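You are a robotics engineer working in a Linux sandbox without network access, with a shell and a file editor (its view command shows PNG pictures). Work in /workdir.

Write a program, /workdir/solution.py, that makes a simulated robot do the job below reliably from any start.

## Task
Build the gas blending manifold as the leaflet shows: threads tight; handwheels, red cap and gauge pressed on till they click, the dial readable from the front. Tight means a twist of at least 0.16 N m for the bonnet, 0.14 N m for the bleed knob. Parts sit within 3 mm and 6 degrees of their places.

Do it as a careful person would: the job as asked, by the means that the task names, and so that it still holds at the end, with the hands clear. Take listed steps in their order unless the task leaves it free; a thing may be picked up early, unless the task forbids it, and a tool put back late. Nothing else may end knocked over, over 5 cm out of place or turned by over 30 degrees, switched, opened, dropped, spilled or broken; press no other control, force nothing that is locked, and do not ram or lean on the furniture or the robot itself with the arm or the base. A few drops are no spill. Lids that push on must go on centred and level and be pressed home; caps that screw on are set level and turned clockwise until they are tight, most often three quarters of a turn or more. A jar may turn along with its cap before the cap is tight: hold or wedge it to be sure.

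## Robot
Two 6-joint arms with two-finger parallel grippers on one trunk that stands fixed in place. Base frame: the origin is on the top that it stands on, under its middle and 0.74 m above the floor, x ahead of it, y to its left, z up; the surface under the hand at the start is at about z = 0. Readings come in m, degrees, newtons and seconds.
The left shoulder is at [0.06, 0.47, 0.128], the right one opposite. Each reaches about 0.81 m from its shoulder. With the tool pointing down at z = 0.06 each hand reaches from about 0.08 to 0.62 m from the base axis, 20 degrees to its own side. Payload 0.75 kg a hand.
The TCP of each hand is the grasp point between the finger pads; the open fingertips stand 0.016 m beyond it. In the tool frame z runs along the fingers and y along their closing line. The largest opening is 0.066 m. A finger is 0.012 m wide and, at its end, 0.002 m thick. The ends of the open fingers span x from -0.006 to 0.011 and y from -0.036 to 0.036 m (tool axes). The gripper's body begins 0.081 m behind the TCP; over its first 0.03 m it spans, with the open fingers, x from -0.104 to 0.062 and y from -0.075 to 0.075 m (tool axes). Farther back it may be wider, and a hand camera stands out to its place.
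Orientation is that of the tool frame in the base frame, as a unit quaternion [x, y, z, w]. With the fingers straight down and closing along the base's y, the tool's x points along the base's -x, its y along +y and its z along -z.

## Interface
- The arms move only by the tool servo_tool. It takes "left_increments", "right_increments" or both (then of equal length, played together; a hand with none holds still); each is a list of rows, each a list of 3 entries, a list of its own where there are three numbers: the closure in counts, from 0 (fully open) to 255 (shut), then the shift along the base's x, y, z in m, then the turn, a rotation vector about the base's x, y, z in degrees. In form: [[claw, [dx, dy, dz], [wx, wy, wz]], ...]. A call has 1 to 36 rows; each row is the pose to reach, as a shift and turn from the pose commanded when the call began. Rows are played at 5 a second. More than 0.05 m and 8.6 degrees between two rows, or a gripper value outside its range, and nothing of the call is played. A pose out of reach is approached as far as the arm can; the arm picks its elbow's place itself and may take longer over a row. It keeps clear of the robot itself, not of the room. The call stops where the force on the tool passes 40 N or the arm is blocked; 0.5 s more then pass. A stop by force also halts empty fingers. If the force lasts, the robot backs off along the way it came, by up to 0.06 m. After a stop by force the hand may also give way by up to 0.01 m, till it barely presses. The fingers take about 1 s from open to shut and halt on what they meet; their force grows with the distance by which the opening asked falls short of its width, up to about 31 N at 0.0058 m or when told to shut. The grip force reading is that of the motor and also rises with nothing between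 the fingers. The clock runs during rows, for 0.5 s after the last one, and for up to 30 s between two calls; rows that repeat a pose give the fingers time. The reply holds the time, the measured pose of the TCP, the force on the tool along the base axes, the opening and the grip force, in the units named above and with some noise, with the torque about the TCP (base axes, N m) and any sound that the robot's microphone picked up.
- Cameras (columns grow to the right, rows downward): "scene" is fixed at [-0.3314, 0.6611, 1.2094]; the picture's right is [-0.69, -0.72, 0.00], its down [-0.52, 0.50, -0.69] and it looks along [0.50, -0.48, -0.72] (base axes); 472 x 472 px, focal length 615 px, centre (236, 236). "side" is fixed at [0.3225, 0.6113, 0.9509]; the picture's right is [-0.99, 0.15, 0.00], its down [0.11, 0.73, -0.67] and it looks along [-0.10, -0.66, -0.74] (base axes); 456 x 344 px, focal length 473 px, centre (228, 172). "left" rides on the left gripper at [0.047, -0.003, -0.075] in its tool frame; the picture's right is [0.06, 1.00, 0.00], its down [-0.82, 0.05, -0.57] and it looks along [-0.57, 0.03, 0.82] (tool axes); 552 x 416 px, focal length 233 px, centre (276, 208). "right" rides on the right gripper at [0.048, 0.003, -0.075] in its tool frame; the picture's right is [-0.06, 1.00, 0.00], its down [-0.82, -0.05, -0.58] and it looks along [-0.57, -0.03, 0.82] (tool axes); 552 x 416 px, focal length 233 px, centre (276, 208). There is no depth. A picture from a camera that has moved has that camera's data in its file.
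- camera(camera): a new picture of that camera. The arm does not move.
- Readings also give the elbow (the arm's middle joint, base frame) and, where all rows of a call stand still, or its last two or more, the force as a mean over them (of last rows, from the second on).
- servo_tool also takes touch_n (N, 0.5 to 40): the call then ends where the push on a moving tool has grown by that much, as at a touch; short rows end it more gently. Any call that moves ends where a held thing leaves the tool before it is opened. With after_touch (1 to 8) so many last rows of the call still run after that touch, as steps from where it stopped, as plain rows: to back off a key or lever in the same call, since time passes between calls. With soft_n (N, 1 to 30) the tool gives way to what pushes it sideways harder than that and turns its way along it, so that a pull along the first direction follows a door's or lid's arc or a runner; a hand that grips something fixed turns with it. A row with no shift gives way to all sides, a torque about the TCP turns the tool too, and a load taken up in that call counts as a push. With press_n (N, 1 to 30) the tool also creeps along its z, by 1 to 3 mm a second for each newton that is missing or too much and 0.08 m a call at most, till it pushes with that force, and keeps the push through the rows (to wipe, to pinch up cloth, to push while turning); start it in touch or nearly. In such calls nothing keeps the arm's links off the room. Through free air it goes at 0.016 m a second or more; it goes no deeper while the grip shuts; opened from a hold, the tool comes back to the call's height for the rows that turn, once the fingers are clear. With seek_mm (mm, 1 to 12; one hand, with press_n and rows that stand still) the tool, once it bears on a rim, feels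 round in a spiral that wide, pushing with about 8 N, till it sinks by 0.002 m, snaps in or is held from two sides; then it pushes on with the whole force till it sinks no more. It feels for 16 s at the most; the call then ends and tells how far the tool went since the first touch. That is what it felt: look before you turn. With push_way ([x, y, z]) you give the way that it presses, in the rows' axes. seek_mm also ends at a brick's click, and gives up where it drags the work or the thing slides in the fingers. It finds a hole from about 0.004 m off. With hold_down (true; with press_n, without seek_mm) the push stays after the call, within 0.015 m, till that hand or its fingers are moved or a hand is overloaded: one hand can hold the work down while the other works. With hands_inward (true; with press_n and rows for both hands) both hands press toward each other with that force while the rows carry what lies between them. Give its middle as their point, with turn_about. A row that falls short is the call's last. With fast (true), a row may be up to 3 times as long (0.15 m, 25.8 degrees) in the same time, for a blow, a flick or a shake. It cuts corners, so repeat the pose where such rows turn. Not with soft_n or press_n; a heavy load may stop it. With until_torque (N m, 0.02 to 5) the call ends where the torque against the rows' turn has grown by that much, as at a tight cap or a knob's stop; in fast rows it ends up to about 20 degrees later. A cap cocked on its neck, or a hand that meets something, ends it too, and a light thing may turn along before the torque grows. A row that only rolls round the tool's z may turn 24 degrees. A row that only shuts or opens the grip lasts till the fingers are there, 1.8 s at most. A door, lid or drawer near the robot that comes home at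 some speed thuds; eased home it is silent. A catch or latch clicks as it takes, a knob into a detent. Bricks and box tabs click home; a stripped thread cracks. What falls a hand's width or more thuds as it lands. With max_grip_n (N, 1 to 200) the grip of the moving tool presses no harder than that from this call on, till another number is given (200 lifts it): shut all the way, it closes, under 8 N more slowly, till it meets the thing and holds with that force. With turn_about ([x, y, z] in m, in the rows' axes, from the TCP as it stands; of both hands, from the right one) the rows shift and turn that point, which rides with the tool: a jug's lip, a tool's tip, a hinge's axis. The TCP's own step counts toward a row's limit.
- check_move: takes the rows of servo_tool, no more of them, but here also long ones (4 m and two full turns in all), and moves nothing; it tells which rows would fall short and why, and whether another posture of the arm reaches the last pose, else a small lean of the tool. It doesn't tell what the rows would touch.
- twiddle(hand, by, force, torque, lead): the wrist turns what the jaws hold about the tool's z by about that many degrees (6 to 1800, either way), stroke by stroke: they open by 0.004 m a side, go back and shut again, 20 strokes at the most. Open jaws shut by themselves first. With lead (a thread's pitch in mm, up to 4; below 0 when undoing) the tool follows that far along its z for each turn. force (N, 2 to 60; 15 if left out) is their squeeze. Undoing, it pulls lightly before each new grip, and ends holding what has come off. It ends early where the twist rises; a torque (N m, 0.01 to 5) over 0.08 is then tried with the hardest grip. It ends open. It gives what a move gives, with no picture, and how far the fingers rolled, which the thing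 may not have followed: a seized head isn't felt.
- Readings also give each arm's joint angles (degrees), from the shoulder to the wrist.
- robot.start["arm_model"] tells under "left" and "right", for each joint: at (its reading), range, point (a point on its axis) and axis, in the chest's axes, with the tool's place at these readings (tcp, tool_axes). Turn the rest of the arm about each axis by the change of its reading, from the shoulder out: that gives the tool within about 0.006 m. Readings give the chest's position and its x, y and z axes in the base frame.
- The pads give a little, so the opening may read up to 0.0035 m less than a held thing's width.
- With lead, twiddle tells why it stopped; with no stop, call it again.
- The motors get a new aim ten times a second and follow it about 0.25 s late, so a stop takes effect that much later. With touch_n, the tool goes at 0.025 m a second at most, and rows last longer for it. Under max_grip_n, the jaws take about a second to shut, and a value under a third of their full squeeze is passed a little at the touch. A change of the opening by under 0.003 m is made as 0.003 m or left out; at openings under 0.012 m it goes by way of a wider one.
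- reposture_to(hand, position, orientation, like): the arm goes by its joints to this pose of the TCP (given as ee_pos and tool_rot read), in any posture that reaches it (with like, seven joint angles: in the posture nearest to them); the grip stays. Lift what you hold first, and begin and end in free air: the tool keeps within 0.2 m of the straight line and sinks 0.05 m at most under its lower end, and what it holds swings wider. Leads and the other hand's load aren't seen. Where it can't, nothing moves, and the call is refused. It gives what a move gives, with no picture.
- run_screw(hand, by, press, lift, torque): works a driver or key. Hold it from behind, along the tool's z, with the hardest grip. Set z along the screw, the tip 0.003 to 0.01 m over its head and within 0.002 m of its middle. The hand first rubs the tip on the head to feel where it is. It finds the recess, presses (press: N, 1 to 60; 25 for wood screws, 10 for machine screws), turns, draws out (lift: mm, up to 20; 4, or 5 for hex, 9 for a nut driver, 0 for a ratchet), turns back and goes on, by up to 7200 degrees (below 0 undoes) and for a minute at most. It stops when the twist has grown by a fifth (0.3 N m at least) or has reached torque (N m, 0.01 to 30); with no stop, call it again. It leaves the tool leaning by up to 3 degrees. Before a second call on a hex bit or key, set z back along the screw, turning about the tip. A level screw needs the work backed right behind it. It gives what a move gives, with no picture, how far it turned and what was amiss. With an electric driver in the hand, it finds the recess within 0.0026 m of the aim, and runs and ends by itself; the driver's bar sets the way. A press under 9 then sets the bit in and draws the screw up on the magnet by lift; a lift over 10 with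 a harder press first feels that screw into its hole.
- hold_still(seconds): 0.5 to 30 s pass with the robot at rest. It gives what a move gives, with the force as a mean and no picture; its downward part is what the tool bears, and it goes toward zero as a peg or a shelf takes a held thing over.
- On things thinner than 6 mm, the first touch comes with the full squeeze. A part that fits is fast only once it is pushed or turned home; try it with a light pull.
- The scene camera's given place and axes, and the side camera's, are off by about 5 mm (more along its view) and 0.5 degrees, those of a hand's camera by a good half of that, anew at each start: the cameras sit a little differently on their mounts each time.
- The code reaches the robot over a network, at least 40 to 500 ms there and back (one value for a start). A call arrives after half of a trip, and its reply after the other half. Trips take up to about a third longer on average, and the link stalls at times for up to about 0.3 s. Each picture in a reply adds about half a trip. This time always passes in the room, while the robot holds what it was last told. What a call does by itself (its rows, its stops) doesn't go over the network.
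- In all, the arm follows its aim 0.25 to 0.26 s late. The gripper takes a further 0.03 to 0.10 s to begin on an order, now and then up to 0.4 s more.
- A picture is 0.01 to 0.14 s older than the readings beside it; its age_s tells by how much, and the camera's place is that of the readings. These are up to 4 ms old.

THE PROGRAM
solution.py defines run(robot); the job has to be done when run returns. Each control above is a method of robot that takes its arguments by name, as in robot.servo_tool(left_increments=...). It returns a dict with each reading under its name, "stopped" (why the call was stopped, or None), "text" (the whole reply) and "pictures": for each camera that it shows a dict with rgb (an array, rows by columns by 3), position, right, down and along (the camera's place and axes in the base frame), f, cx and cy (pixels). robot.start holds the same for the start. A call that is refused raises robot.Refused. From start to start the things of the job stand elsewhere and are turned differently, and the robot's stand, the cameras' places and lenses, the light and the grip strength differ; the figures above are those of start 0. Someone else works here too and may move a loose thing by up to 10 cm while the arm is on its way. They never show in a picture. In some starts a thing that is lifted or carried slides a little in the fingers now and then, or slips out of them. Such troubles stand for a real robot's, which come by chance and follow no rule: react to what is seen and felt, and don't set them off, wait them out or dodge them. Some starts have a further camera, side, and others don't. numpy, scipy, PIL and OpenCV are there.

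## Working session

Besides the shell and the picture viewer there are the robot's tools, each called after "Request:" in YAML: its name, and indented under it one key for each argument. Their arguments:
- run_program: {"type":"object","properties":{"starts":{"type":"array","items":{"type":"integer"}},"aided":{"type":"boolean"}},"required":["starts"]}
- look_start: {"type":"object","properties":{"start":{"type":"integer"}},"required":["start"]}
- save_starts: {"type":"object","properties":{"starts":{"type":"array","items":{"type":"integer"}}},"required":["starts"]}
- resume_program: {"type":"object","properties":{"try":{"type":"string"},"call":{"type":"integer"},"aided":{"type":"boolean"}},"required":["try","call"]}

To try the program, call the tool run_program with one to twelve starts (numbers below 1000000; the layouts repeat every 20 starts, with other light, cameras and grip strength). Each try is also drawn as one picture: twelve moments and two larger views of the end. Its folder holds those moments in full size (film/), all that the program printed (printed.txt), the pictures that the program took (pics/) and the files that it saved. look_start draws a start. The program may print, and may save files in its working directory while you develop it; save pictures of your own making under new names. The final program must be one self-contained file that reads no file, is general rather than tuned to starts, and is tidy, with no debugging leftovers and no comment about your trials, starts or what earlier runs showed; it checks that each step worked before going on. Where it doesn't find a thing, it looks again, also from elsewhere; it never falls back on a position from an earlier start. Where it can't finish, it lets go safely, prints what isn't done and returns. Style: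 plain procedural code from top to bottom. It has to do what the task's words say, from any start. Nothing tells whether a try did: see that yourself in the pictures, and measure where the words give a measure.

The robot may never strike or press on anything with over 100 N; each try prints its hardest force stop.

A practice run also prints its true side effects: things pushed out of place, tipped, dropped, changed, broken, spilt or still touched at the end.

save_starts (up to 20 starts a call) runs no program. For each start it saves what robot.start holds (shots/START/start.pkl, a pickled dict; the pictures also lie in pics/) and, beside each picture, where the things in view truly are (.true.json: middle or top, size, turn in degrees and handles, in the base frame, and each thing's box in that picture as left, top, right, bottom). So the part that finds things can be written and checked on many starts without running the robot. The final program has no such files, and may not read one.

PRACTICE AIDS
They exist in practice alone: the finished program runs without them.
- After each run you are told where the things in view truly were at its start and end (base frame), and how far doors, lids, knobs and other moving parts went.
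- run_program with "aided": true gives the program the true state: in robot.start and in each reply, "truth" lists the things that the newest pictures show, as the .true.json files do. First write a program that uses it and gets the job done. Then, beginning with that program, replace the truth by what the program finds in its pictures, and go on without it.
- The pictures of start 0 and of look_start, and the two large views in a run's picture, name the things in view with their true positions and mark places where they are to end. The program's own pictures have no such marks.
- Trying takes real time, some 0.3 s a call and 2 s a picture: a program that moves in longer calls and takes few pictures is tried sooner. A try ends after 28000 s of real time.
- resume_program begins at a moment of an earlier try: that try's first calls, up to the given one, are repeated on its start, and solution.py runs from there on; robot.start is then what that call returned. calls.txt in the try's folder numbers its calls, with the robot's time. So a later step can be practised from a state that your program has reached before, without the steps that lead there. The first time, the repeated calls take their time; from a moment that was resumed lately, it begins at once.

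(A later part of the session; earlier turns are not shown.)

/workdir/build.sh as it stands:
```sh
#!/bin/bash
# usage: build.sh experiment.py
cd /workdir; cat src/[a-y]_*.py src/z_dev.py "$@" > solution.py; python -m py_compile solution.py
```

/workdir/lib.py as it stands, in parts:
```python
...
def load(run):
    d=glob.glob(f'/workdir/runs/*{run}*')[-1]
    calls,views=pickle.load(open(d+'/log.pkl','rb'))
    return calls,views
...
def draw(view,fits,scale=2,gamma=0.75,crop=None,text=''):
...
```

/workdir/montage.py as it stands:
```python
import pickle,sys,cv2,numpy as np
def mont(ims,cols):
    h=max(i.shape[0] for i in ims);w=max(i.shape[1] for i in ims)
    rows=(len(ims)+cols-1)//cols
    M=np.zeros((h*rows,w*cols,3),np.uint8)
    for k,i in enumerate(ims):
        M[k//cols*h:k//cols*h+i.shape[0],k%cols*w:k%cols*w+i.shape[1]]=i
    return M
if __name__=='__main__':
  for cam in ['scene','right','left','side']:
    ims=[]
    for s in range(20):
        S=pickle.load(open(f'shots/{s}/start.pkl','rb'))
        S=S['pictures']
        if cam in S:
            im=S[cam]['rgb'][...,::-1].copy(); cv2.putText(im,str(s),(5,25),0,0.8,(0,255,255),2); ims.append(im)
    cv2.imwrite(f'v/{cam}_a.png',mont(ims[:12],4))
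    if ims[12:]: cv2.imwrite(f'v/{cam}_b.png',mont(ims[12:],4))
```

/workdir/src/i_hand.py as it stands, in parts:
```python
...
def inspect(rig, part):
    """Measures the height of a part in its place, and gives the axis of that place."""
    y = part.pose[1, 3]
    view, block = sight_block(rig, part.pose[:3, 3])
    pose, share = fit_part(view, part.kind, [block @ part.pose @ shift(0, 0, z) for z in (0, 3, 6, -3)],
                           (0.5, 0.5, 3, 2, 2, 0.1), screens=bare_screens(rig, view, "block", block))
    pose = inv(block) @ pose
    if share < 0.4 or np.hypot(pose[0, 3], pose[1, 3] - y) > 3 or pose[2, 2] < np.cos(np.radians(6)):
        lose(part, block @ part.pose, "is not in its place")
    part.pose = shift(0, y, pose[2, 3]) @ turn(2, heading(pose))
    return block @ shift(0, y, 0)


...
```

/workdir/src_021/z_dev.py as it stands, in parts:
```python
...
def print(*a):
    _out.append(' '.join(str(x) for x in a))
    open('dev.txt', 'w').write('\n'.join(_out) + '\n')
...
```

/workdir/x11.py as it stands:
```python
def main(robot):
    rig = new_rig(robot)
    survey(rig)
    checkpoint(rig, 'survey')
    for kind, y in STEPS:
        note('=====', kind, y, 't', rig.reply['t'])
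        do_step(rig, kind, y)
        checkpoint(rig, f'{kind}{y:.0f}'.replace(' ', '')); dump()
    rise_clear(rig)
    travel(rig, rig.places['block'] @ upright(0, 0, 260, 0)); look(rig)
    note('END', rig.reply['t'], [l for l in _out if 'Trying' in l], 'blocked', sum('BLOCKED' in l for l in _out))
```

View /workdir/start0/pics/000_scene.png

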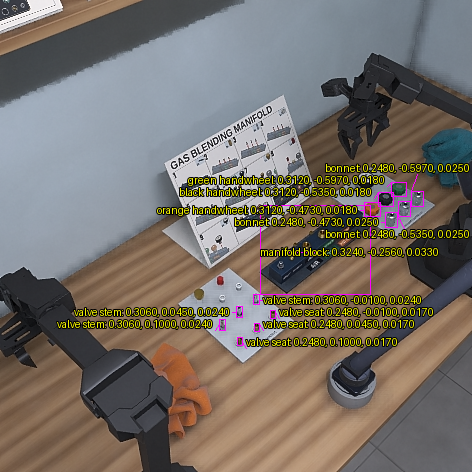

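```bash
cd /workdir; sed -i 's/if share < 0.4 or np.hypot(pose\[0, 3\], pose\[1, 3\] - y)/if share < 0.3 or np.hypot(pose[0, 3], pose[1, 3] - y)/' src/i_hand.py; ./build.sh x11.py
```

```text
(no output)
```

Request:
run_program:
  starts: [15,16,17,18,19]

```text
start 15: the program ran to its end; ended at 1118 s after 683 calls; force stops 0; side effects: none; picture: runs/025_start15/film.png
truly, at the start (base frame, m): manifold block middle [0.306, -0.238, 0.033], turned -92.0 degrees; valve seat middle [0.248, 0.1, 0.017], turned -90.0 degrees; valve stem middle [0.306, 0.1, 0.024], turned -90.0 degrees; stem packing middle [0.366, 0.1, 0.02], turned -90.0 degrees; valve seat middle [0.248, 0.045, 0.017], turned -90.0 degrees; valve stem middle [0.306, 0.045, 0.024], turned -90.0 degrees; stem packing middle [0.366, 0.045, 0.02], turned -90.0 degrees; valve seat middle [0.248, -0.01, 0.017], turned -90.0 degrees; valve stem middle [0.306, -0.01, 0.024], turned -90.0 degrees; stem packing middle [0.366, -0.01, 0.02], turned -90.0 degrees; bonnet middle [0.248, -0.473, 0.025], turned -90.0 degrees; black handwheel middle [0.312, -0.535, 0.018], turned -90.0 degrees; bonnet middle [0.248, -0.535, 0.025], turned -90.0 degrees; green handwheel middle [0.312, -0.597, 0.018], turned -90.0 degrees; bonnet middle [0.248, -0.597, 0.025], turned -90.0 degrees; orange handwheel middle [0.312, -0.473, 0.018], turned -90.0 degrees
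truly, at the end (base frame, m): manifold block middle [0.306, -0.238, 0.033], turned -92.0 degrees; bonnet middle [0.307, -0.19, 0.064], turned 50.0 degrees; black handwheel middle [0.308, -0.19, 0.093], turned -91.0 degrees; bonnet middle [0.305, -0.253, 0.064], turned 55.0 degrees; green handwheel middle [0.305, -0.253, 0.093], turned -90.0 degrees; bonnet middle [0.303, -0.316, 0.064], turned 51.0 degrees; orange handwheel middle [0.304, -0.316, 0.093], turned -91.0 degrees; bleed knob middle [0.309, -0.136, 0.058], turned -161.0 degrees; red outlet cap middle [0.31, -0.095, 0.062], turned -132.0 degrees; line gauge middle [0.302, -0.377, 0.074], turned -92.0 degrees; manifold leaflet middle [0.555, -0.329, 0.133], turned -90.0 degrees; orange towel middle [0.248, 0.31, 0.019], its own corners [[0.218, 0.262, 0.003], [0.162, 0.346, 0.003], [0.197, 0.359, 0.04], [0.371, 0.225, 0.003]], 36% lying open; valve parts board middle [0.32, 0.045, 0.01], turned -90.0 degrees; manifold parts board middle [0.32, -0.535, 0.008], turned -90.0 degrees
[683 v134] END 1117.6 [] blocked 1 real time 2288

start 16: the program ran to its end; ended at 1091 s after 683 calls; force stops 0; side effects: none; picture: runs/025_start16/film.png
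truly, at the start (base frame, m): manifold block middle [0.307, -0.252, 0.033], turned -92.0 degrees; valve seat middle [0.248, 0.1, 0.017], turned -90.0 degrees; valve stem middle [0.306, 0.1, 0.024], turned -90.0 degrees; stem packing middle [0.366, 0.1, 0.02], turned -90.0 degrees; valve seat middle [0.248, 0.045, 0.017], turned -90.0 degrees; valve stem middle [0.306, 0.045, 0.024], turned -90.0 degrees; stem packing middle [0.366, 0.045, 0.02], turned -90.0 degrees; valve seat middle [0.248, -0.01, 0.017], turned -90.0 degrees; valve stem middle [0.306, -0.01, 0.024], turned -90.0 degrees; stem packing middle [0.366, -0.01, 0.02], turned -90.0 degrees; bonnet middle [0.248, -0.473, 0.025], turned -90.0 degrees; black handwheel middle [0.312, -0.535, 0.018], turned -90.0 degrees; bonnet middle [0.248, -0.535, 0.025], turned -90.0 degrees; green handwheel middle [0.312, -0.597, 0.018], turned -90.0 degrees; bonnet middle [0.248, -0.597, 0.025], turned -90.0 degrees; orange handwheel middle [0.312, -0.473, 0.018], turned -90.0 degrees
truly, at the end (base frame, m): manifold block middle [0.306, -0.252, 0.033], turned -92.0 degrees; bonnet middle [0.308, -0.204, 0.064], turned 52.0 degrees; black handwheel middle [0.308, -0.204, 0.093], turned -92.0 degrees; bonnet middle [0.305, -0.267, 0.064], turned 51.0 degrees; green handwheel middle [0.305, -0.267, 0.093], turned -91.0 degrees; bonnet middle [0.303, -0.33, 0.064], turned 48.0 degrees; orange handwheel middle [0.303, -0.33, 0.093], turned -92.0 degrees; bleed knob middle [0.31, -0.15, 0.058], turned -164.0 degrees; red outlet cap middle [0.311, -0.109, 0.062], turned -131.0 degrees; line gauge middle [0.301, -0.391, 0.074], turned -91.0 degrees; manifold leaflet middle [0.561, -0.252, 0.133], turned -94.0 degrees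; orange towel middle [0.247, 0.31, 0.019], its own corners [[0.218, 0.262, 0.003], [0.162, 0.346, 0.003], [0.197, 0.359, 0.04], [0.371, 0.226, 0.003]], 36% lying open; manifold parts board middle [0.32, -0.535, 0.008], turned -90.0 degrees; valve parts board middle [0.321, 0.044, 0.01], turned -90.0 degrees
[683 v134] END 1090.7 [] blocked 0 real time 2298

start 17: the program ran to its end; ended at 1227 s after 730 calls; force stops 0; side effects: none; picture: runs/025_start17/film.png
truly, at the start (base frame, m): manifold block middle [0.301, -0.249, 0.033], turned -90.0 degrees; valve seat middle [0.248, 0.1, 0.017], turned -90.0 degrees; valve stem middle [0.306, 0.1, 0.024], turned -90.0 degrees; stem packing middle [0.366, 0.1, 0.02], turned -90.0 degrees; valve seat middle [0.248, 0.045, 0.017], turned -90.0 degrees; valve stem middle [0.306, 0.045, 0.024], turned -90.0 degrees; stem packing middle [0.366, 0.045, 0.02], turned -90.0 degrees; valve seat middle [0.248, -0.01, 0.017], turned -90.0 degrees; valve stem middle [0.306, -0.01, 0.024], turned -90.0 degrees; stem packing middle [0.366, -0.01, 0.02], turned -90.0 degrees; bonnet middle [0.248, -0.473, 0.025], turned -90.0 degrees; black handwheel middle [0.312, -0.535, 0.018], turned -90.0 degrees; bonnet middle [0.248, -0.535, 0.025], turned -90.0 degrees; green handwheel middle [0.312, -0.597, 0.018], turned -90.0 degrees; bonnet middle [0.248, -0.597, 0.025], turned -90.0 degrees; orange handwheel middle [0.312, -0.473, 0.018], turned -90.0 degrees
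truly, at the end (base frame, m): manifold block middle [0.301, -0.25, 0.033], turned -90.0 degrees; bonnet middle [0.301, -0.202, 0.064], turned 56.0 degrees; black handwheel middle [0.301, -0.201, 0.093], turned -90.0 degrees; bonnet middle [0.301, -0.265, 0.064], turned 51.0 degrees; green handwheel middle [0.301, -0.265, 0.093], turned -90.0 degrees; bonnet middle [0.301, -0.328, 0.064], turned 50.0 degrees; orange handwheel middle [0.301, -0.328, 0.093], turned -91.0 degrees; bleed knob middle [0.301, -0.148, 0.058], turned -156.0 degrees; red outlet cap middle [0.301, -0.107, 0.062], turned -130.0 degrees; line gauge middle [0.499, -0.536, 0.022], turned -114.0 degrees; manifold parts board middle [0.32, -0.535, 0.008], turned -90.0 degrees; orange towel middle [0.248, 0.31, 0.019], its own corners [[0.218, 0.262, 0.003], [0.162, 0.346, 0.003], [0.197, 0.359, 0.04], [0.371, 0.225, 0.003]], 36% lying open; manifold leaflet middle [0.578, -0.242, 0.133], turned -91.0 degrees; valve parts board middle [0.319, 0.043, 0.01], turned -90.0 degrees

  File "solution.py", line 1218, in do_step
    raise Trouble(f"the {kind} could not be mounted")
<run_path>.Trouble: the gauge could not be mounted
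 real time 2524

start 18: the program ran to its end; ended at 782 s after 503 calls; force stops 0; side effects: none; picture: runs/025_start18/film.png
truly, at the start (base frame, m): manifold block middle [0.304, -0.241, 0.033], turned -104.0 degrees; valve seat middle [0.248, 0.1, 0.017], turned -90.0 degrees; valve stem middle [0.306, 0.1, 0.024], turned -90.0 degrees; stem packing middle [0.366, 0.1, 0.02], turned -90.0 degrees; valve seat middle [0.248, 0.045, 0.017], turned -90.0 degrees; valve stem middle [0.306, 0.045, 0.024], turned -90.0 degrees; stem packing middle [0.366, 0.045, 0.02], turned -90.0 degrees; valve seat middle [0.248, -0.01, 0.017], turned -90.0 degrees; valve stem middle [0.306, -0.01, 0.024], turned -90.0 degrees; stem packing middle [0.366, -0.01, 0.02], turned -90.0 degrees; bonnet middle [0.248, -0.473, 0.025], turned -90.0 degrees; black handwheel middle [0.312, -0.535, 0.018], turned -90.0 degrees; bonnet middle [0.248, -0.535, 0.025], turned -90.0 degrees; green handwheel middle [0.312, -0.597, 0.018], turned -90.0 degrees; bonnet middle [0.248, -0.597, 0.025], turned -90.0 degrees; orange handwheel middle [0.312, -0.473, 0.018], turned -90.0 degrees
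truly, at the end (base frame, m): manifold block middle [0.304, -0.241, 0.033], turned -104.0 degrees; valve seat middle [0.284, -0.317, 0.058], turned -146.0 degrees; valve stem middle [0.284, -0.317, 0.08], turned -141.0 degrees; stem packing middle [0.285, -0.317, 0.073], turned -139.0 degrees; valve seat middle [0.3, -0.256, 0.058], turned -144.0 degrees; valve stem middle [0.3, -0.256, 0.08], turned -138.0 degrees; stem packing middle [0.3, -0.256, 0.073], turned -133.0 degrees; valve seat middle [0.316, -0.195, 0.058], turned -142.0 degrees; valve stem middle [0.316, -0.194, 0.08], turned -138.0 degrees; stem packing middle [0.316, -0.194, 0.073], turned -132.0 degrees; bonnet middle [0.316, -0.195, 0.064], turned 39.0 degrees; black handwheel middle [0.316, -0.194, 0.093], turned -105.0 degrees; bonnet middle [0.3, -0.256, 0.064], turned 40.0 degrees; green handwheel middle [0.3, -0.256, 0.093], turned -105.0 degrees; bonnet middle [0.284, -0.317, 0.064], turned 37.0 degrees; orange handwheel middle [0.284, -0.317, 0.093], turned -105.0 degrees
^
  File "solution.py", line 1218, in do_step
    raise Trouble(f"the {kind} could not be mounted")
<run_path>.Trouble: the knob could not be mounted
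 real time 1619

start 19: the program ran to its end; ended at 1210 s after 700 calls; force stops 0; side effects: none; picture: runs/025_start19/film.png
truly, at the start (base frame, m): manifold block middle [0.318, -0.239, 0.033], turned -80.0 degrees; valve seat middle [0.248, 0.1, 0.017], turned -90.0 degrees; valve stem middle [0.306, 0.1, 0.024], turned -90.0 degrees; stem packing middle [0.366, 0.1, 0.02], turned -90.0 degrees; valve seat middle [0.248, 0.045, 0.017], turned -90.0 degrees; valve stem middle [0.306, 0.045, 0.024], turned -90.0 degrees; stem packing middle [0.366, 0.045, 0.02], turned -90.0 degrees; valve seat middle [0.248, -0.01, 0.017], turned -90.0 degrees; valve stem middle [0.306, -0.01, 0.024], turned -90.0 degrees; stem packing middle [0.366, -0.01, 0.02], turned -90.0 degrees; bonnet middle [0.248, -0.473, 0.025], turned -90.0 degrees; black handwheel middle [0.312, -0.535, 0.018], turned -90.0 degrees; bonnet middle [0.248, -0.535, 0.025], turned -90.0 degrees; green handwheel middle [0.312, -0.597, 0.018], turned -90.0 degrees; bonnet middle [0.248, -0.597, 0.025], turned -90.0 degrees; orange handwheel middle [0.312, -0.473, 0.018], turned -90.0 degrees
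truly, at the end (base frame, m): manifold block middle [0.317, -0.239, 0.033], turned -80.0 degrees; bonnet middle [0.309, -0.192, 0.064], turned 68.0 degrees; black handwheel middle [0.309, -0.191, 0.093], turned -79.0 degrees; bonnet middle [0.32, -0.254, 0.064], turned 65.0 degrees; green handwheel middle [0.319, -0.254, 0.093], turned -80.0 degrees; bonnet middle [0.331, -0.316, 0.064], turned 63.0 degrees; orange handwheel middle [0.33, -0.315, 0.093], turned -80.0 degrees; bleed knob middle [0.299, -0.138, 0.058], turned -164.0 degrees; red outlet cap middle [0.292, -0.098, 0.062], turned -105.0 degrees; line gauge middle [0.386, -0.535, 0.03], turned -89.0 degrees; manifold parts board middle [0.32, -0.535, 0.008], turned -90.0 degrees; manifold leaflet middle [0.575, -0.213, 0.133], turned -91.0 degrees; orange towel middle [0.248, 0.31, 0.019], its own corners [[0.218, 0.262, 0.003], [0.162, 0.346, 0.003], [0.197, 0.359, 0.04], [0.371, 0.225, 0.003]], 36% lying open; teal swim shirt middle [0.287, -0.829, 0.032], its own corners (two of the hem, then the upper outer ends) [[0.366, -0.825, 0.001], [0.294, -0.833, 0.001], [0.238, -0.731, 0.001], [0.342, -0.906, 0.001]], the middle of its top edge [0.203, -0.807, 0.005], 21% lying open

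  File "solution.py", line 1218, in do_step
    raise Trouble(f"the {kind} could not be mounted")
<run_path>.Trouble: the gauge could not be mounted
 real time 2488
```

```bash
cd /workdir; for s in 17 18 19; do echo "#### $s"; grep -n "Trying" runs/025_start$s/dev.txt; done; awk '/===== gauge/{p=1} p' runs/025_start17/dev.txt | head -80
```

```text
#### 17
613:Trying again: the arm was stopped: stopped in row 10 (right hand): the held thing left the tool; the commanded pose is now the measured one.
615:Trying again: the gauge slipped out of the fingers.
630:Trying again: the gauge was not found.
643:Trying again: the gauge was not found.
656:Trying again: the gauge was not found.
#### 18
500:Trying again: the knob is not where it was.
505:Trying again: no pose of the hand reaches there.
506:Trying again: no pose of the hand reaches there.
507:Trying again: no pose of the hand reaches there.
508:Trying again: no pose of the hand reaches there.
#### 19
601:Trying again: the arm was stopped: stopped in row 6 (right hand): the held thing left the tool; the commanded pose is now the measured one.
603:Trying again: the gauge slipped out of the fingers.
610:Trying again: the gauge was not found.
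619:Trying again: the gauge was not found.
628:Trying again: the gauge was not found.
[657 v126] ===== gauge -139.0 t 1091.4
[657 v126]   chose 0 yaw 90 lean 0 room 70.0
[660 v127] sight manifold mat 0.98/272 [-0.66 -1.84 -1.08  0.11 -0.05  0.06]
[660 v127]   fit gauge 0.92/292 [-0.    0.03  0.   -0.05  0.02 -0.  ] 0
[662 v128] sight manifold mat 0.98/247 [-0.23  0.54 -0.92  0.09 -0.04  0.08]
[662 v128]   fit gauge 0.88/289 [-0.01  0.01 -0.03 -0.24 -0.09 -0.  ] 0
[663 v128]    at [-1.8   0.57  1.34  0.02  0.05 -0.12]
[664 v128]    at [-1.6   0.7  -0.67  0.03  0.05 -0.11]
[664 v128] before close [-1.6   0.7  -0.67  0.03  0.05 -0.11]
[665] t=1104.5 closed pos [ 389.02 -536.56   52.  ] F [3.51, -0.79, 0.67] M [-0.02, 0.35, 0.03] w 48.3 32.9 
[666 v129]   fit gauge 0.76/288 [-0.04 -0.   -0.01 -0.    0.02 -0.  ] -90
[666 v129] in hand [-0.68 -0.    1.02  0.   -0.1   0.1 ] 89.89560189866097
Trying again: the arm was stopped: stopped in row 10 (right hand): the held thing left the tool; the commanded pose is now the measured one.
[668 v130]   chose 45 yaw 90 lean 0 room 24.5
Trying again: the gauge slipped out of the fingers.
[671 v131]   chose 0 yaw 18 lean 0 room 91.2
[673 v132]   hits [(0.53, [319.0, -416.0], 90), (0.52, [297.0, -415.0], 90), (0.51, [338.0, -264.0], 90), (0.5, [311.0, -416.0], 90), (0.5, [311.0, -416.0], 90), (0.48, [262.0, -266.0], 90)]
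[673 v132]   chose 0 yaw 12 lean 0 room 11.7
[675 v133]   close [(0.42, [311.0, -415.0], 90), (0.36, [315.0, -415.0], 90), (0.18, [304.0, -409.0], 56), (0.18, [304.0, -414.0], 56), (0.16, [311.0, -408.0], 90), (0.14, [317.0, -407.0], 90)]
[675 v133]   chose 0 yaw 13 lean 0 room 11.7
[678 v134]   close [(0.36, [309.0, -416.0], 90), (0.35, [305.0, -415.0], 90), (0.14, [288.0, -408.0], 90), (0.14, [298.0, -408.0], 90), (0.12, [300.0, -409.0], 90), (0.11, [295.0, -415.0], 56)]
[678 v134]   chose 0 yaw 36 lean 0 room 4.1
[681 v135]   close [(0.24, [333.0, -277.0], 90), (0.24, [333.0, -277.0], 90), (0.22, [334.0, -273.0], 90), (0.16, [337.0, -253.0], 180), (0.15, [342.0, -262.0], 56), (0.15, [329.0, -254.0], 90)]
[681 v135]   chose 40 yaw 5 lean 0 room 6.7
[684 v136]   close [(0.34, [264.0, -275.0], 90), (0.32, [264.0, -255.0], 90), (0.26, [267.0, -278.0], 56), (0.25, [267.0, -275.0], 56), (0.25, [260.0, -276.0], 90), (0.21, [273.0, -278.0], 90)]
[684 v136]   chose 0 yaw 43 lean 0 room 2.5
[687 v137]   close [(0.38, [264.0, -282.0], 90), (0.29, [264.0, -290.0], 90), (0.28, [260.0, -284.0], 90), (0.28, [264.0, -278.0], 56), (0.22, [263.0, -286.0], 56), (0.19, [274.0, -289.0], 90)]
[687 v137]   chose 0 yaw 14 lean 0 room 28.6
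[690 v138]   close [(0.35, [296.0, -400.0], 90), (0.33, [296.0, -410.0], 90), (0.24, [305.0, -404.0], 90), (0.23, [306.0, -401.0], 90), (0.22, [311.0, -409.0], 90), (0.2, [301.0, -403.0], 90)]
Trying again: the gauge was not found.
[692 v139]   chose 0 yaw 18 lean 0 room 91.2
[694 v140]   hits [(0.53, [313.0, -415.0], 90), (0.53, [313.0, -415.0], 90), (0.49, [262.0, -266.0], 90), (0.48, [297.0, -415.0], 90), (0.45, [281.0, -387.0], 90), (0.44, [281.0, -399.0], 90)]
[694 v140]   chose 0 yaw 12 lean 0 room 11.7
[696 v141]   close [(0.36, [308.0, -415.0], 90), (0.34, [312.0, -416.0], 90), (0.23, [307.0, -414.0], 90), (0.16, [304.0, -412.0], 56), (0.16, [303.0, -408.0], 90), (0.15, [313.0, -409.0], 90)]
[696 v141]   chose 40 yaw 5 lean 0 room 5.9
[699 v142]   close [(0.32, [264.0, -277.0], 90), (0.31, [271.0, -274.0], 56), (0.3, [264.0, -255.0], 90), (0.26, [260.0, -276.0], 90), (0.22, [260.0, -279.0], 90), (0.21, [273.0, -253.0], 90)]
[699 v142]   chose 0 yaw 13 lean 0 room 11.7
[702 v143]   close [(0.39, [305.0, -415.0], 90), (0.36, [310.0, -415.0], 90), (0.23, [301.0, -414.0], 90), (0.17, [299.0, -408.0], 90), (0.15, [299.0, -414.0], 56), (0.14, [288.0, -411.0], 90)]
[702 v143]   chose 8 yaw 21 lean 0 room 1.7
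[705 v144]   close [(0.4, [280.0, -389.0], 90), (0.4, [280.0, -395.0], 90), (0.3, [279.0, -396.0], 90), (0.24, [276.0, -384.0], 90), (0.22, [282.0, -398.0], 90), (0.22, [269.0, -388.0], 56)]
[705 v144]   chose 2 yaw 43 lean 0 room 1.9
[708 v145]   close [(0.38, [264.0, -282.0], 90), (0.33, [269.0, -288.0], 56), (0.3, [263.0, -291.0], 90), (0.3, [269.0, -281.0], 56), (0.26, [259.0, -283.0], 90), (0.25, [259.0, -282.0], 90)]
Trying again: the gauge was not found.
[711 v146]   chose 0 yaw 18 lean 0 room 91.2
[713 v147]   hits [(0.53, [312.0, -415.0], 90), (0.49, [317.0, -415.0], 90), (0.47, [295.0, -415.0], 90), (0.45, [281.0, -399.0], 90), (0.44, [302.0, -415.0], 90), (0.44, [262.0, -269.0], 90)]
[713 v147]   chose 0 yaw 12 lean 0 room 11.7
[715 v148]   close [(0.38, [308.0, -416.0], 90), (0.29, [312.0, -415.0], 90), (0.24, [307.0, -414.0], 90), (0.18, [312.0, -411.0], 90), (0.18, [303.0, -408.0], 90), (0.16, [313.0, -408.0], 90)]
[715 v148]   chose 0 yaw 13 lean 0 room 11.7
[718 v149]   close [(0.37, [302.0, -415.0], 90), (0.36, [308.0, -415.0], 90), (0.23, [286.0, -412.0], 90), (0.22, [299.0, -414.0], 90), (0.17, [306.0, -414.0], 90), (0.16, [285.0, -402.0], 90)]
[718 v149]   chose 0 yaw 18 lean 0 room 4.9
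[721 v150]   close [(0.4, [280.0, -397.0], 90), (0.28, [281.0, -411.0], 90), (0.26, [284.0, -397.0], 90), (0.25, [279.0, -407.0], 90), (0.23, [282.0, -388.0], 90), (0.23, [282.0, -392.0], 90)]
[721 v150]   chose 40 yaw 5 lean 0 room 4.1
[724 v151]   close [(0.37, [264.0, -271.0], 90), (0.28, [268.0, -276.0], 56), (0.27, [270.0, -275.0], 56), (0.24, [260.0, -276.0], 90), (0.22, [259.0, -280.0], 90), (0.19, [269.0, -276.0], 90)]
[724 v151]   chose 85 yaw 3 lean 15 room 23.3
[727 v152]   close [(0.41, [269.0, -278.0], 56), (0.39, [269.0, -285.0], 56), (0.32, [267.0, -278.0], 56), (0.3, [266.0, -290.0], 56), (0.3, [268.0, -273.0], 56), (0.28, [261.0, -274.0], 90)]
Trying again: the gauge was not found.
Traceback (most recent call last):
  File "solution.py", line 1258, in run
    main(Logged(robot))
    ~~~~^^^^^^^^^^^^^^^
  File "solution.py", line 1280, in main
    do_step(rig, kind, y)
    ~~~~~~~^^^^^^^^^^^^^^
  File "solution.py", line 1218, in do_step
    raise Trouble(f"the {kind} could not be mounted")
<run_path>.Trouble: the gauge could not be mounted
```

```bash
cd /workdir; awk '/===== knob/{p=1} p' runs/025_start18/dev.txt | head -60; echo ------; awk '/===== gauge/{p=1} p' runs/025_start19/dev.txt | head -60
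```

```text
[484 v110] ===== knob 102.0 t 751.7
[484 v110]   chose 0 yaw 56 lean 30 room 18.8
[486 v111] NOT LOCATED valve mat 0.41/216
[486 v111]   fit knob 0.06/152 [-0.21  0.06 -0.    0.   -0.    0.  ] 
Trying again: the knob is not where it was.
[489 v112]   chose 45 yaw 56 lean 15 room 142.5
[492 v113]   hits [(0.54, [385.0, 58.0], 180), (0.53, [385.0, 52.0], 90), (0.52, [382.0, 55.0], 90), (0.44, [386.0, 51.0], 90), (0.37, [385.0, 48.0], 0), (0.35, [388.0, 48.0], 180)]
[492 v113]   chose 45 yaw 58 lean 15 room 39.3
[494 v114]   close [(0.6, [383.0, 55.0], 90), (0.51, [383.0, 55.0], 90), (0.43, [379.0, 54.0], 90), (0.41, [383.0, 57.0], 180), (0.37, [381.0, 49.0], 90), (0.36, [380.0, 52.0], 180)]
Trying again: no pose of the hand reaches there.
Trying again: no pose of the hand reaches there.
Trying again: no pose of the hand reaches there.
Trying again: no pose of the hand reaches there.
Traceback (most recent call last):
  File "solution.py", line 1258, in run
    main(Logged(robot))
    ~~~~^^^^^^^^^^^^^^^
  File "solution.py", line 1280, in main
    do_step(rig, kind, y)
    ~~~~~~~^^^^^^^^^^^^^^
  File "solution.py", line 1218, in do_step
    raise Trouble(f"the {kind} could not be mounted")
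<run_path>.Trouble: the knob could not be mounted

------
[650 v126] ===== gauge -139.0 t 1106.5
[650 v126]   chose 0 yaw -269 lean 0 room 70.0
[653 v127] sight manifold mat 0.98/283 [-0.18 -0.48  0.48  0.24 -0.16  0.12]
[653 v127]   fit gauge 0.90/292 [-0.02  0.01 -0.01  0.12 -0.09 -0.  ] 0
[655 v128] sight manifold mat 0.97/247 [ 0.22 -0.1   0.2   0.28 -0.23  0.06]
[655 v128]   fit gauge 0.86/290 [-0.01  0.   -0.03 -0.19 -0.05 -0.  ] 0
[656 v128]    at [ 0.45 -0.13 -1.12  0.13  0.09  0.05]
[656 v128] before close [ 0.45 -0.13 -1.12  0.13  0.09  0.05]
[657] t=1118.9 closed pos [ 386.31 -527.93   52.95] F [1.35, -0.46, 0.49] M [-0.03, 0.26, -0.01] w 48.2 32.9 
[658 v129]   fit gauge 0.75/287 [ 0.11 -0.    0.01  0.    0.01 -0.  ] -90
[658 v129] in hand [ 0.47 -0.    1.24  0.    0.13 -0.04] -269.95632316694673
Trying again: the arm was stopped: stopped in row 6 (right hand): the held thing left the tool; the commanded pose is now the measured one.
[661 v130]   chose 135 yaw -259 lean 0 room 24.6
Trying again: the gauge slipped out of the fingers.
[664 v131]   chose 0 yaw 20 lean 0 room 91.2
[666 v132]   hits [(0.47, [274.0, -277.0], 90), (0.46, [270.0, -253.0], 90), (0.38, [295.0, -385.0], 90), (0.36, [341.0, -376.0], 90), (0.35, [463.0, -464.0], 180), (0.35, [293.0, -374.0], 90)]
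[666 v132]   chose 45 yaw 42 lean 15 room 5.1
[668 v133]   close [(0.44, [287.0, -290.0], 56), (0.43, [283.0, -269.0], 56), (0.39, [274.0, -272.0], 90), (0.35, [275.0, -276.0], 90), (0.31, [281.0, -267.0], 56), (0.3, [282.0, -271.0], 56)]
[668 v133]   chose 40 yaw 6 lean 0 room 4.5
[671 v134]   close [(0.31, [270.0, -241.0], 90), (0.29, [274.0, -266.0], 90), (0.25, [273.0, -260.0], 90), (0.24, [269.0, -262.0], 90), (0.23, [282.0, -266.0], 90), (0.18, [274.0, -257.0], 90)]
Trying again: the gauge was not found.
[674 v135]   chose 0 yaw 20 lean 0 room 91.2
[676 v136]   hits [(0.45, [275.0, -280.0], 90), (0.44, [270.0, -253.0], 90), (0.4, [450.0, -441.0], 90), (0.35, [364.0, -278.0], 90), (0.35, [346.0, -392.0], 90), (0.35, [463.0, -467.0], 180)]
[676 v136]   chose 45 yaw 42 lean 15 room 4.6
[678 v137]   close [(0.44, [283.0, -268.0], 56), (0.41, [274.0, -272.0], 90), (0.36, [286.0, -289.0], 56), (0.34, [276.0, -285.0], 90), (0.29, [272.0, -270.0], 56), (0.28, [277.0, -281.0], 90)]
[678 v137]   chose 40 yaw 6 lean 0 room 4.6
[681 v138]   close [(0.29, [270.0, -241.0], 90), (0.29, [272.0, -256.0], 90), (0.27, [268.0, -265.0], 90), (0.26, [273.0, -263.0], 90), (0.23, [269.0, -262.0], 90), (0.21, [282.0, -265.0], 90)]
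[681 v138]   chose 0 yaw 4 lean 0 room 60.8
[684 v139]   close [(0.22, [439.0, -438.0], 90), (0.19, [456.0, -453.0], 90), (0.19, [455.0, -434.0], 90), (0.17, [456.0, -439.0], 90), (0.17, [456.0, -447.0], 90), (0.15, [456.0, -445.0], 90)]
Trying again: the gauge was not found.
[687 v140]   chose 0 yaw 20 lean 0 room 91.2
[689 v141]   hits [(0.46, [270.0, -253.0], 90), (0.44, [275.0, -280.0], 90), (0.44, [452.0, -442.0], 90), (0.33, [293.0, -373.0], 90), (0.32, [355.0, -250.0], 180), (0.31, [448.0, -433.0], 56)]
[689 v141]   chose 40 yaw 6 lean 0 room 4.3
[691 v142]   close [(0.32, [273.0, -262.0], 90), (0.32, [272.0, -256.0], 90), (0.3, [269.0, -240.0], 90), (0.23, [269.0, -263.0], 90), (0.21, [282.0, -265.0], 90), (0.2, [271.0, -264.0], 56)]
[691 v142]   chose 45 yaw 42 lean 15 room 4.7
[694 v143]   close [(0.39, [283.0, -270.0], 56), (0.37, [285.0, -285.0], 56), (0.37, [275.0, -276.0], 90), (0.35, [274.0, -272.0], 90), (0.3, [273.0, -270.0], 56), (0.28, [269.0, -273.0], 90)]
[694 v143]   chose 0 yaw 4 lean 0 room 60.8
[697 v144]   close [(0.22, [457.0, -454.0], 90), (0.22, [457.0, -450.0], 90), (0.2, [459.0, -429.0], 90), (0.2, [440.0, -438.0], 90), (0.19, [456.0, -435.0], 90), (0.17, [456.0, -444.0], 90)]
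Trying again: the gauge was not found.
Traceback (most recent call last):
  File "solution.py", line 1258, in run
    main(Logged(robot))
    ~~~~^^^^^^^^^^^^^^^
  File "solution.py", line 1280, in main
    do_step(rig, kind, y)
    ~~~~~~~^^^^^^^^^^^^^^
  File "solution.py", line 1218, in do_step
    raise Trouble(f"the {kind} could not be mounted")
<run_path>.Trouble: the gauge could not be mounted
```

View /workdir/runs/025_start17/film.png

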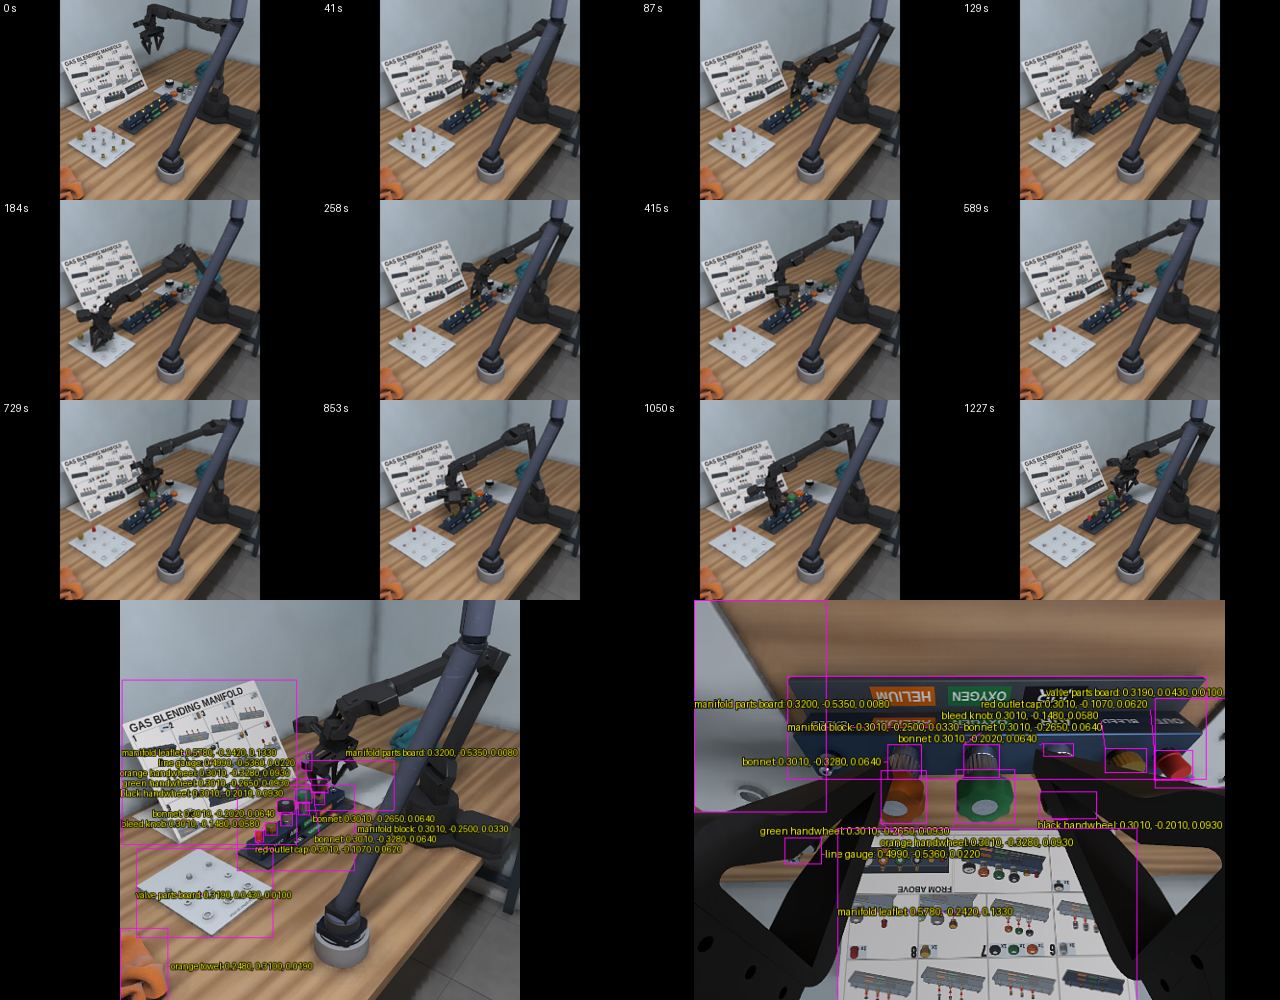

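```bash
cd /workdir; cat > t35.py <<'E'
from lib import *
import sys
ims=[]
for run,idx in (('025_start17',(128,129,130,132)),('025_start19',(128,129,130,132)),('025_start18',(111,112,113,114))):
    calls,views=load(run)
    for i in idx: ims.append(draw(views[i],views[i]['fits'][:2] if i in(111,128,129) else [],1,text=f"{run} {i}"))
cv2.imwrite('v/a.png',mont(ims,4))
for run,n in (('025_start17',(665,669)),('025_start19',(657,661))):
    calls,views=load(run)
    for i in range(n[0]-1,n[1]):
        name,k,o=calls[i]
        print(i+1,name,{a:(np.round(b[-1][1],3),len(b)) if 'incr' in a else b for a,b in k.items()})
        print('    ',o['text'].replace('\n',' | ')[:900] if name!='camera' else '')
E
python t35.py
```

```text
665 servo_tool {'right_increments': (array([0.  , 0.  , 0.01]), 4)}
     t: 1104.5 | left_ee_pos: [0.3962, 0.4709, 0.2601] | left_tool_rot: [0.0, 1.0, 0.0, -0.009] | left_contact_force: [0.8, 0.2, 0.1] | left_mean force: [-0.1, 0.2, -0.08] | left_moment: [-0.01, -0.01, -0.03] | left_grip_width: 0.0661 | left_gripper_force: 0.0 | left_joint angles: [-0.1, -3.5, 0.0, 88.0, -0.1, 96.5, -0.2] | left_elbow: [0.101, 0.47, 0.4309] | right_ee_pos: [0.3856, -0.53, 0.0529] | right_tool_rot: [-0.698, 0.716, 0.012, 0.007] | right_contact_force: [6.5, -1.5, 2.4] | right_mean force: [3.51, -0.79, 0.67] | right_moment: [-0.02, 0.35, 0.03] | right_grip_width: 0.0483 | right_gripper_force: 32.9 | right_joint angles: [-11.3, 5.0, 0.0, 119.3, 1.7, 56.4, -100.8] | right_elbow: [0.1439, -0.4869, 0.4219] | right joints allow a turn about the tool's z of: [270.0, -70.0] | chest position: [-0.0, -0.0001, 0.128] | chest axes: [[1.0, 0.0, 0.0], [0.0, 1.0, -0.0001], [0.0, 0.0001, 1.0]]
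666 camera {'camera': 'right'}
     
667 servo_tool {'right_increments': (array([0.  , 0.  , 0.12]), 12)}
     t: 1107.6 | left_ee_pos: [0.3962, 0.4709, 0.2601] | left_tool_rot: [0.0, 1.0, 0.0, -0.009] | left_contact_force: [-0.7, 0.2, 0.1] | left_moment: [0.01, 0.02, 0.01] | left_grip_width: 0.0661 | left_gripper_force: 0.0 | left_joint angles: [-0.1, -3.5, 0.0, 88.0, -0.1, 96.5, -0.2] | left_elbow: [0.101, 0.47, 0.4309] | right_ee_pos: [0.3888, -0.5299, 0.1703] | right_tool_rot: [-0.705, 0.709, 0.01, 0.011] | right_contact_force: [-1.4, 0.6, -0.4] | right_moment: [-0.04, -0.25, -0.04] | right_grip_width: 0.0 | right_gripper_force: 23.3 | right_joint angles: [-11.3, -3.4, 0.0, 105.1, 1.6, 78.6, -101.3] | right_elbow: [0.1011, -0.478, 0.4308] | right joints allow a turn about the tool's z of: [270.0, -70.0] | chest position: [-0.0, -0.0001, 0.128] | chest axes: [[1.0, 0.0, 0.0], [0.0, 1.0, 0.0], [0.0, 0.0, 1.0]] | stopped in row 10 (right hand): the held thing left the tool; the commanded pose is
668 camera {'camera': 'right'}
     
669 servo_tool {'right_increments': (array([-0.09,  0.15, -0.02]), 10)}
     t: 1110.5 | left_ee_pos: [0.3962, 0.4709, 0.2601] | left_tool_rot: [0.0, 1.0, 0.0, -0.009] | left_contact_force: [-1.0, 0.0, 0.1] | left_moment: [-0.01, 0.02, 0.05] | left_grip_width: 0.0661 | left_gripper_force: 0.0 | left_joint angles: [-0.1, -3.5, 0.0, 88.0, -0.1, 96.5, -0.2] | left_elbow: [0.101, 0.47, 0.4309] | right_ee_pos: [0.3034, -0.3822, 0.1537] | right_tool_rot: [-0.7, 0.714, 0.012, 0.002] | right_contact_force: [-0.9, 0.0, -1.5] | right_moment: [0.08, 0.08, -0.02] | right_grip_width: 0.0 | right_gripper_force: 23.3 | right_joint angles: [18.9, -16.7, 0.0, 122.0, 1.3, 75.1, -70.3] | right_elbow: [0.0322, -0.4789, 0.4321] | right joints allow a turn about the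 tool's z of: [240.0, -100.0] | chest position: [-0.0, -0.0001, 0.128] | chest axes: [[1.0, 0.0, 0.0], [0.0, 1.0, 0.0], [0.0, 0.0, 1.0]]
657 servo_tool {'right_increments': (array([0.  , 0.  , 0.01]), 4)}
     t: 1118.9 | left_ee_pos: [0.3959, 0.4704, 0.2035] | left_tool_rot: [0.0, 1.0, -0.001, -0.008] | left_contact_force: [-0.3, -1.3, 0.5] | left_mean force: [-0.16, -0.19, 0.07] | left_moment: [0.01, 0.0, 0.02] | left_grip_width: 0.0659 | left_gripper_force: 0.0 | left_joint angles: [-0.1, -3.6, 0.0, 99.0, 0.1, 85.6, -0.2] | left_elbow: [0.101, 0.4699, 0.4311] | right_ee_pos: [0.3872, -0.5334, 0.0524] | right_tool_rot: [0.708, -0.706, 0.01, 0.006] | right_contact_force: [0.8, -0.4, 0.9] | right_mean force: [1.35, -0.46, 0.49] | right_moment: [-0.03, 0.26, -0.01] | right_grip_width: 0.0482 | right_gripper_force: 32.9 | right_joint angles: [-10.2, 4.8, 0.0, 119.8, -1.5, 55.0, -99.6] | right_elbow: [0.1431, -0.4852, 0.422] | right joints allow a turn about the tool's z of: [270.0, -70.0] | chest position: [0.0001, 0.0, 0.1282] | chest axes: [[1.0, 0.0, 0.0], [0.0, 1.0, 0.0], [0.0, 0.0, 1.0]]
658 camera {'camera': 'right'}
     
659 servo_tool {'right_increments': (array([ 0.  , -0.  ,  0.12]), 12)}
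     t: 1121.5 | left_ee_pos: [0.3959, 0.4704, 0.2035] | left_tool_rot: [0.0, 1.0, -0.001, -0.008] | left_contact_force: [0.9, 0.2, 0.0] | left_moment: [-0.01, 0.03, 0.05] | left_grip_width: 0.0659 | left_gripper_force: 0.0 | left_joint angles: [-0.1, -3.6, 0.0, 99.0, 0.1, 85.6, -0.2] | left_elbow: [0.101, 0.4699, 0.4311] | right_ee_pos: [0.3881, -0.5336, 0.1182] | right_tool_rot: [-0.703, 0.711, -0.012, -0.005] | right_contact_force: [-3.8, -0.2, -1.1] | right_moment: [-0.05, -0.27, 0.01] | right_grip_width: 0.0 | right_gripper_force: 22.6 | right_joint angles: [-10.2, -1.3, 0.0, 113.1, -1.5, 67.4, -99.1] | right_elbow: [0.112, -0.4789, 0.429] | right joints allow a turn about the tool's z of: [270.0, -70.0] | chest position: [0.0001, 0.0, 0.1282] | chest axes: [[1.0, 0.0, 0.0], [0.0, 1.0, 0.0], [0.0, 0.0, 1.0]] | stopped in row 6 (right hand): the held thing left the tool; the commanded pos
660 camera {'camera': 'right'}
     
661 servo_tool {'right_increments': (array([ 0.  , -0.  ,  0.05]), 7)}
     t: 1123.8 | left_ee_pos: [0.3959, 0.4704, 0.2035] | left_tool_rot: [0.0, 1.0, -0.001, -0.008] | left_contact_force: [0.9, -0.2, 0.7] | left_moment: [0.02, 0.01, -0.01] | left_grip_width: 0.0659 | left_gripper_force: 0.0 | left_joint angles: [-0.1, -3.6, 0.0, 99.0, 0.1, 85.6, -0.2] | left_elbow: [0.101, 0.4699, 0.4311] | right_ee_pos: [0.3917, -0.5344, 0.1646] | right_tool_rot: [-0.701, 0.712, -0.019, -0.002] | right_contact_force: [-0.3, -0.2, -1.5] | right_moment: [-0.1, -0.21, 0.0] | right_grip_width: 0.0 | right_gripper_force: 22.8 | right_joint angles: [-10.1, -3.7, 0.0, 106.6, -1.5, 75.5, -99.0] | right_elbow: [0.0991, -0.4771, 0.4311] | right joints allow a turn about the tool's z of: [270.0, -70.0] | chest position: [0.0001, 0.0, 0.1282] | chest axes: [[1.0, 0.0, 0.0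], [0.0, 1.0, 0.0], [0.0, 0.0, 1.0]]
```

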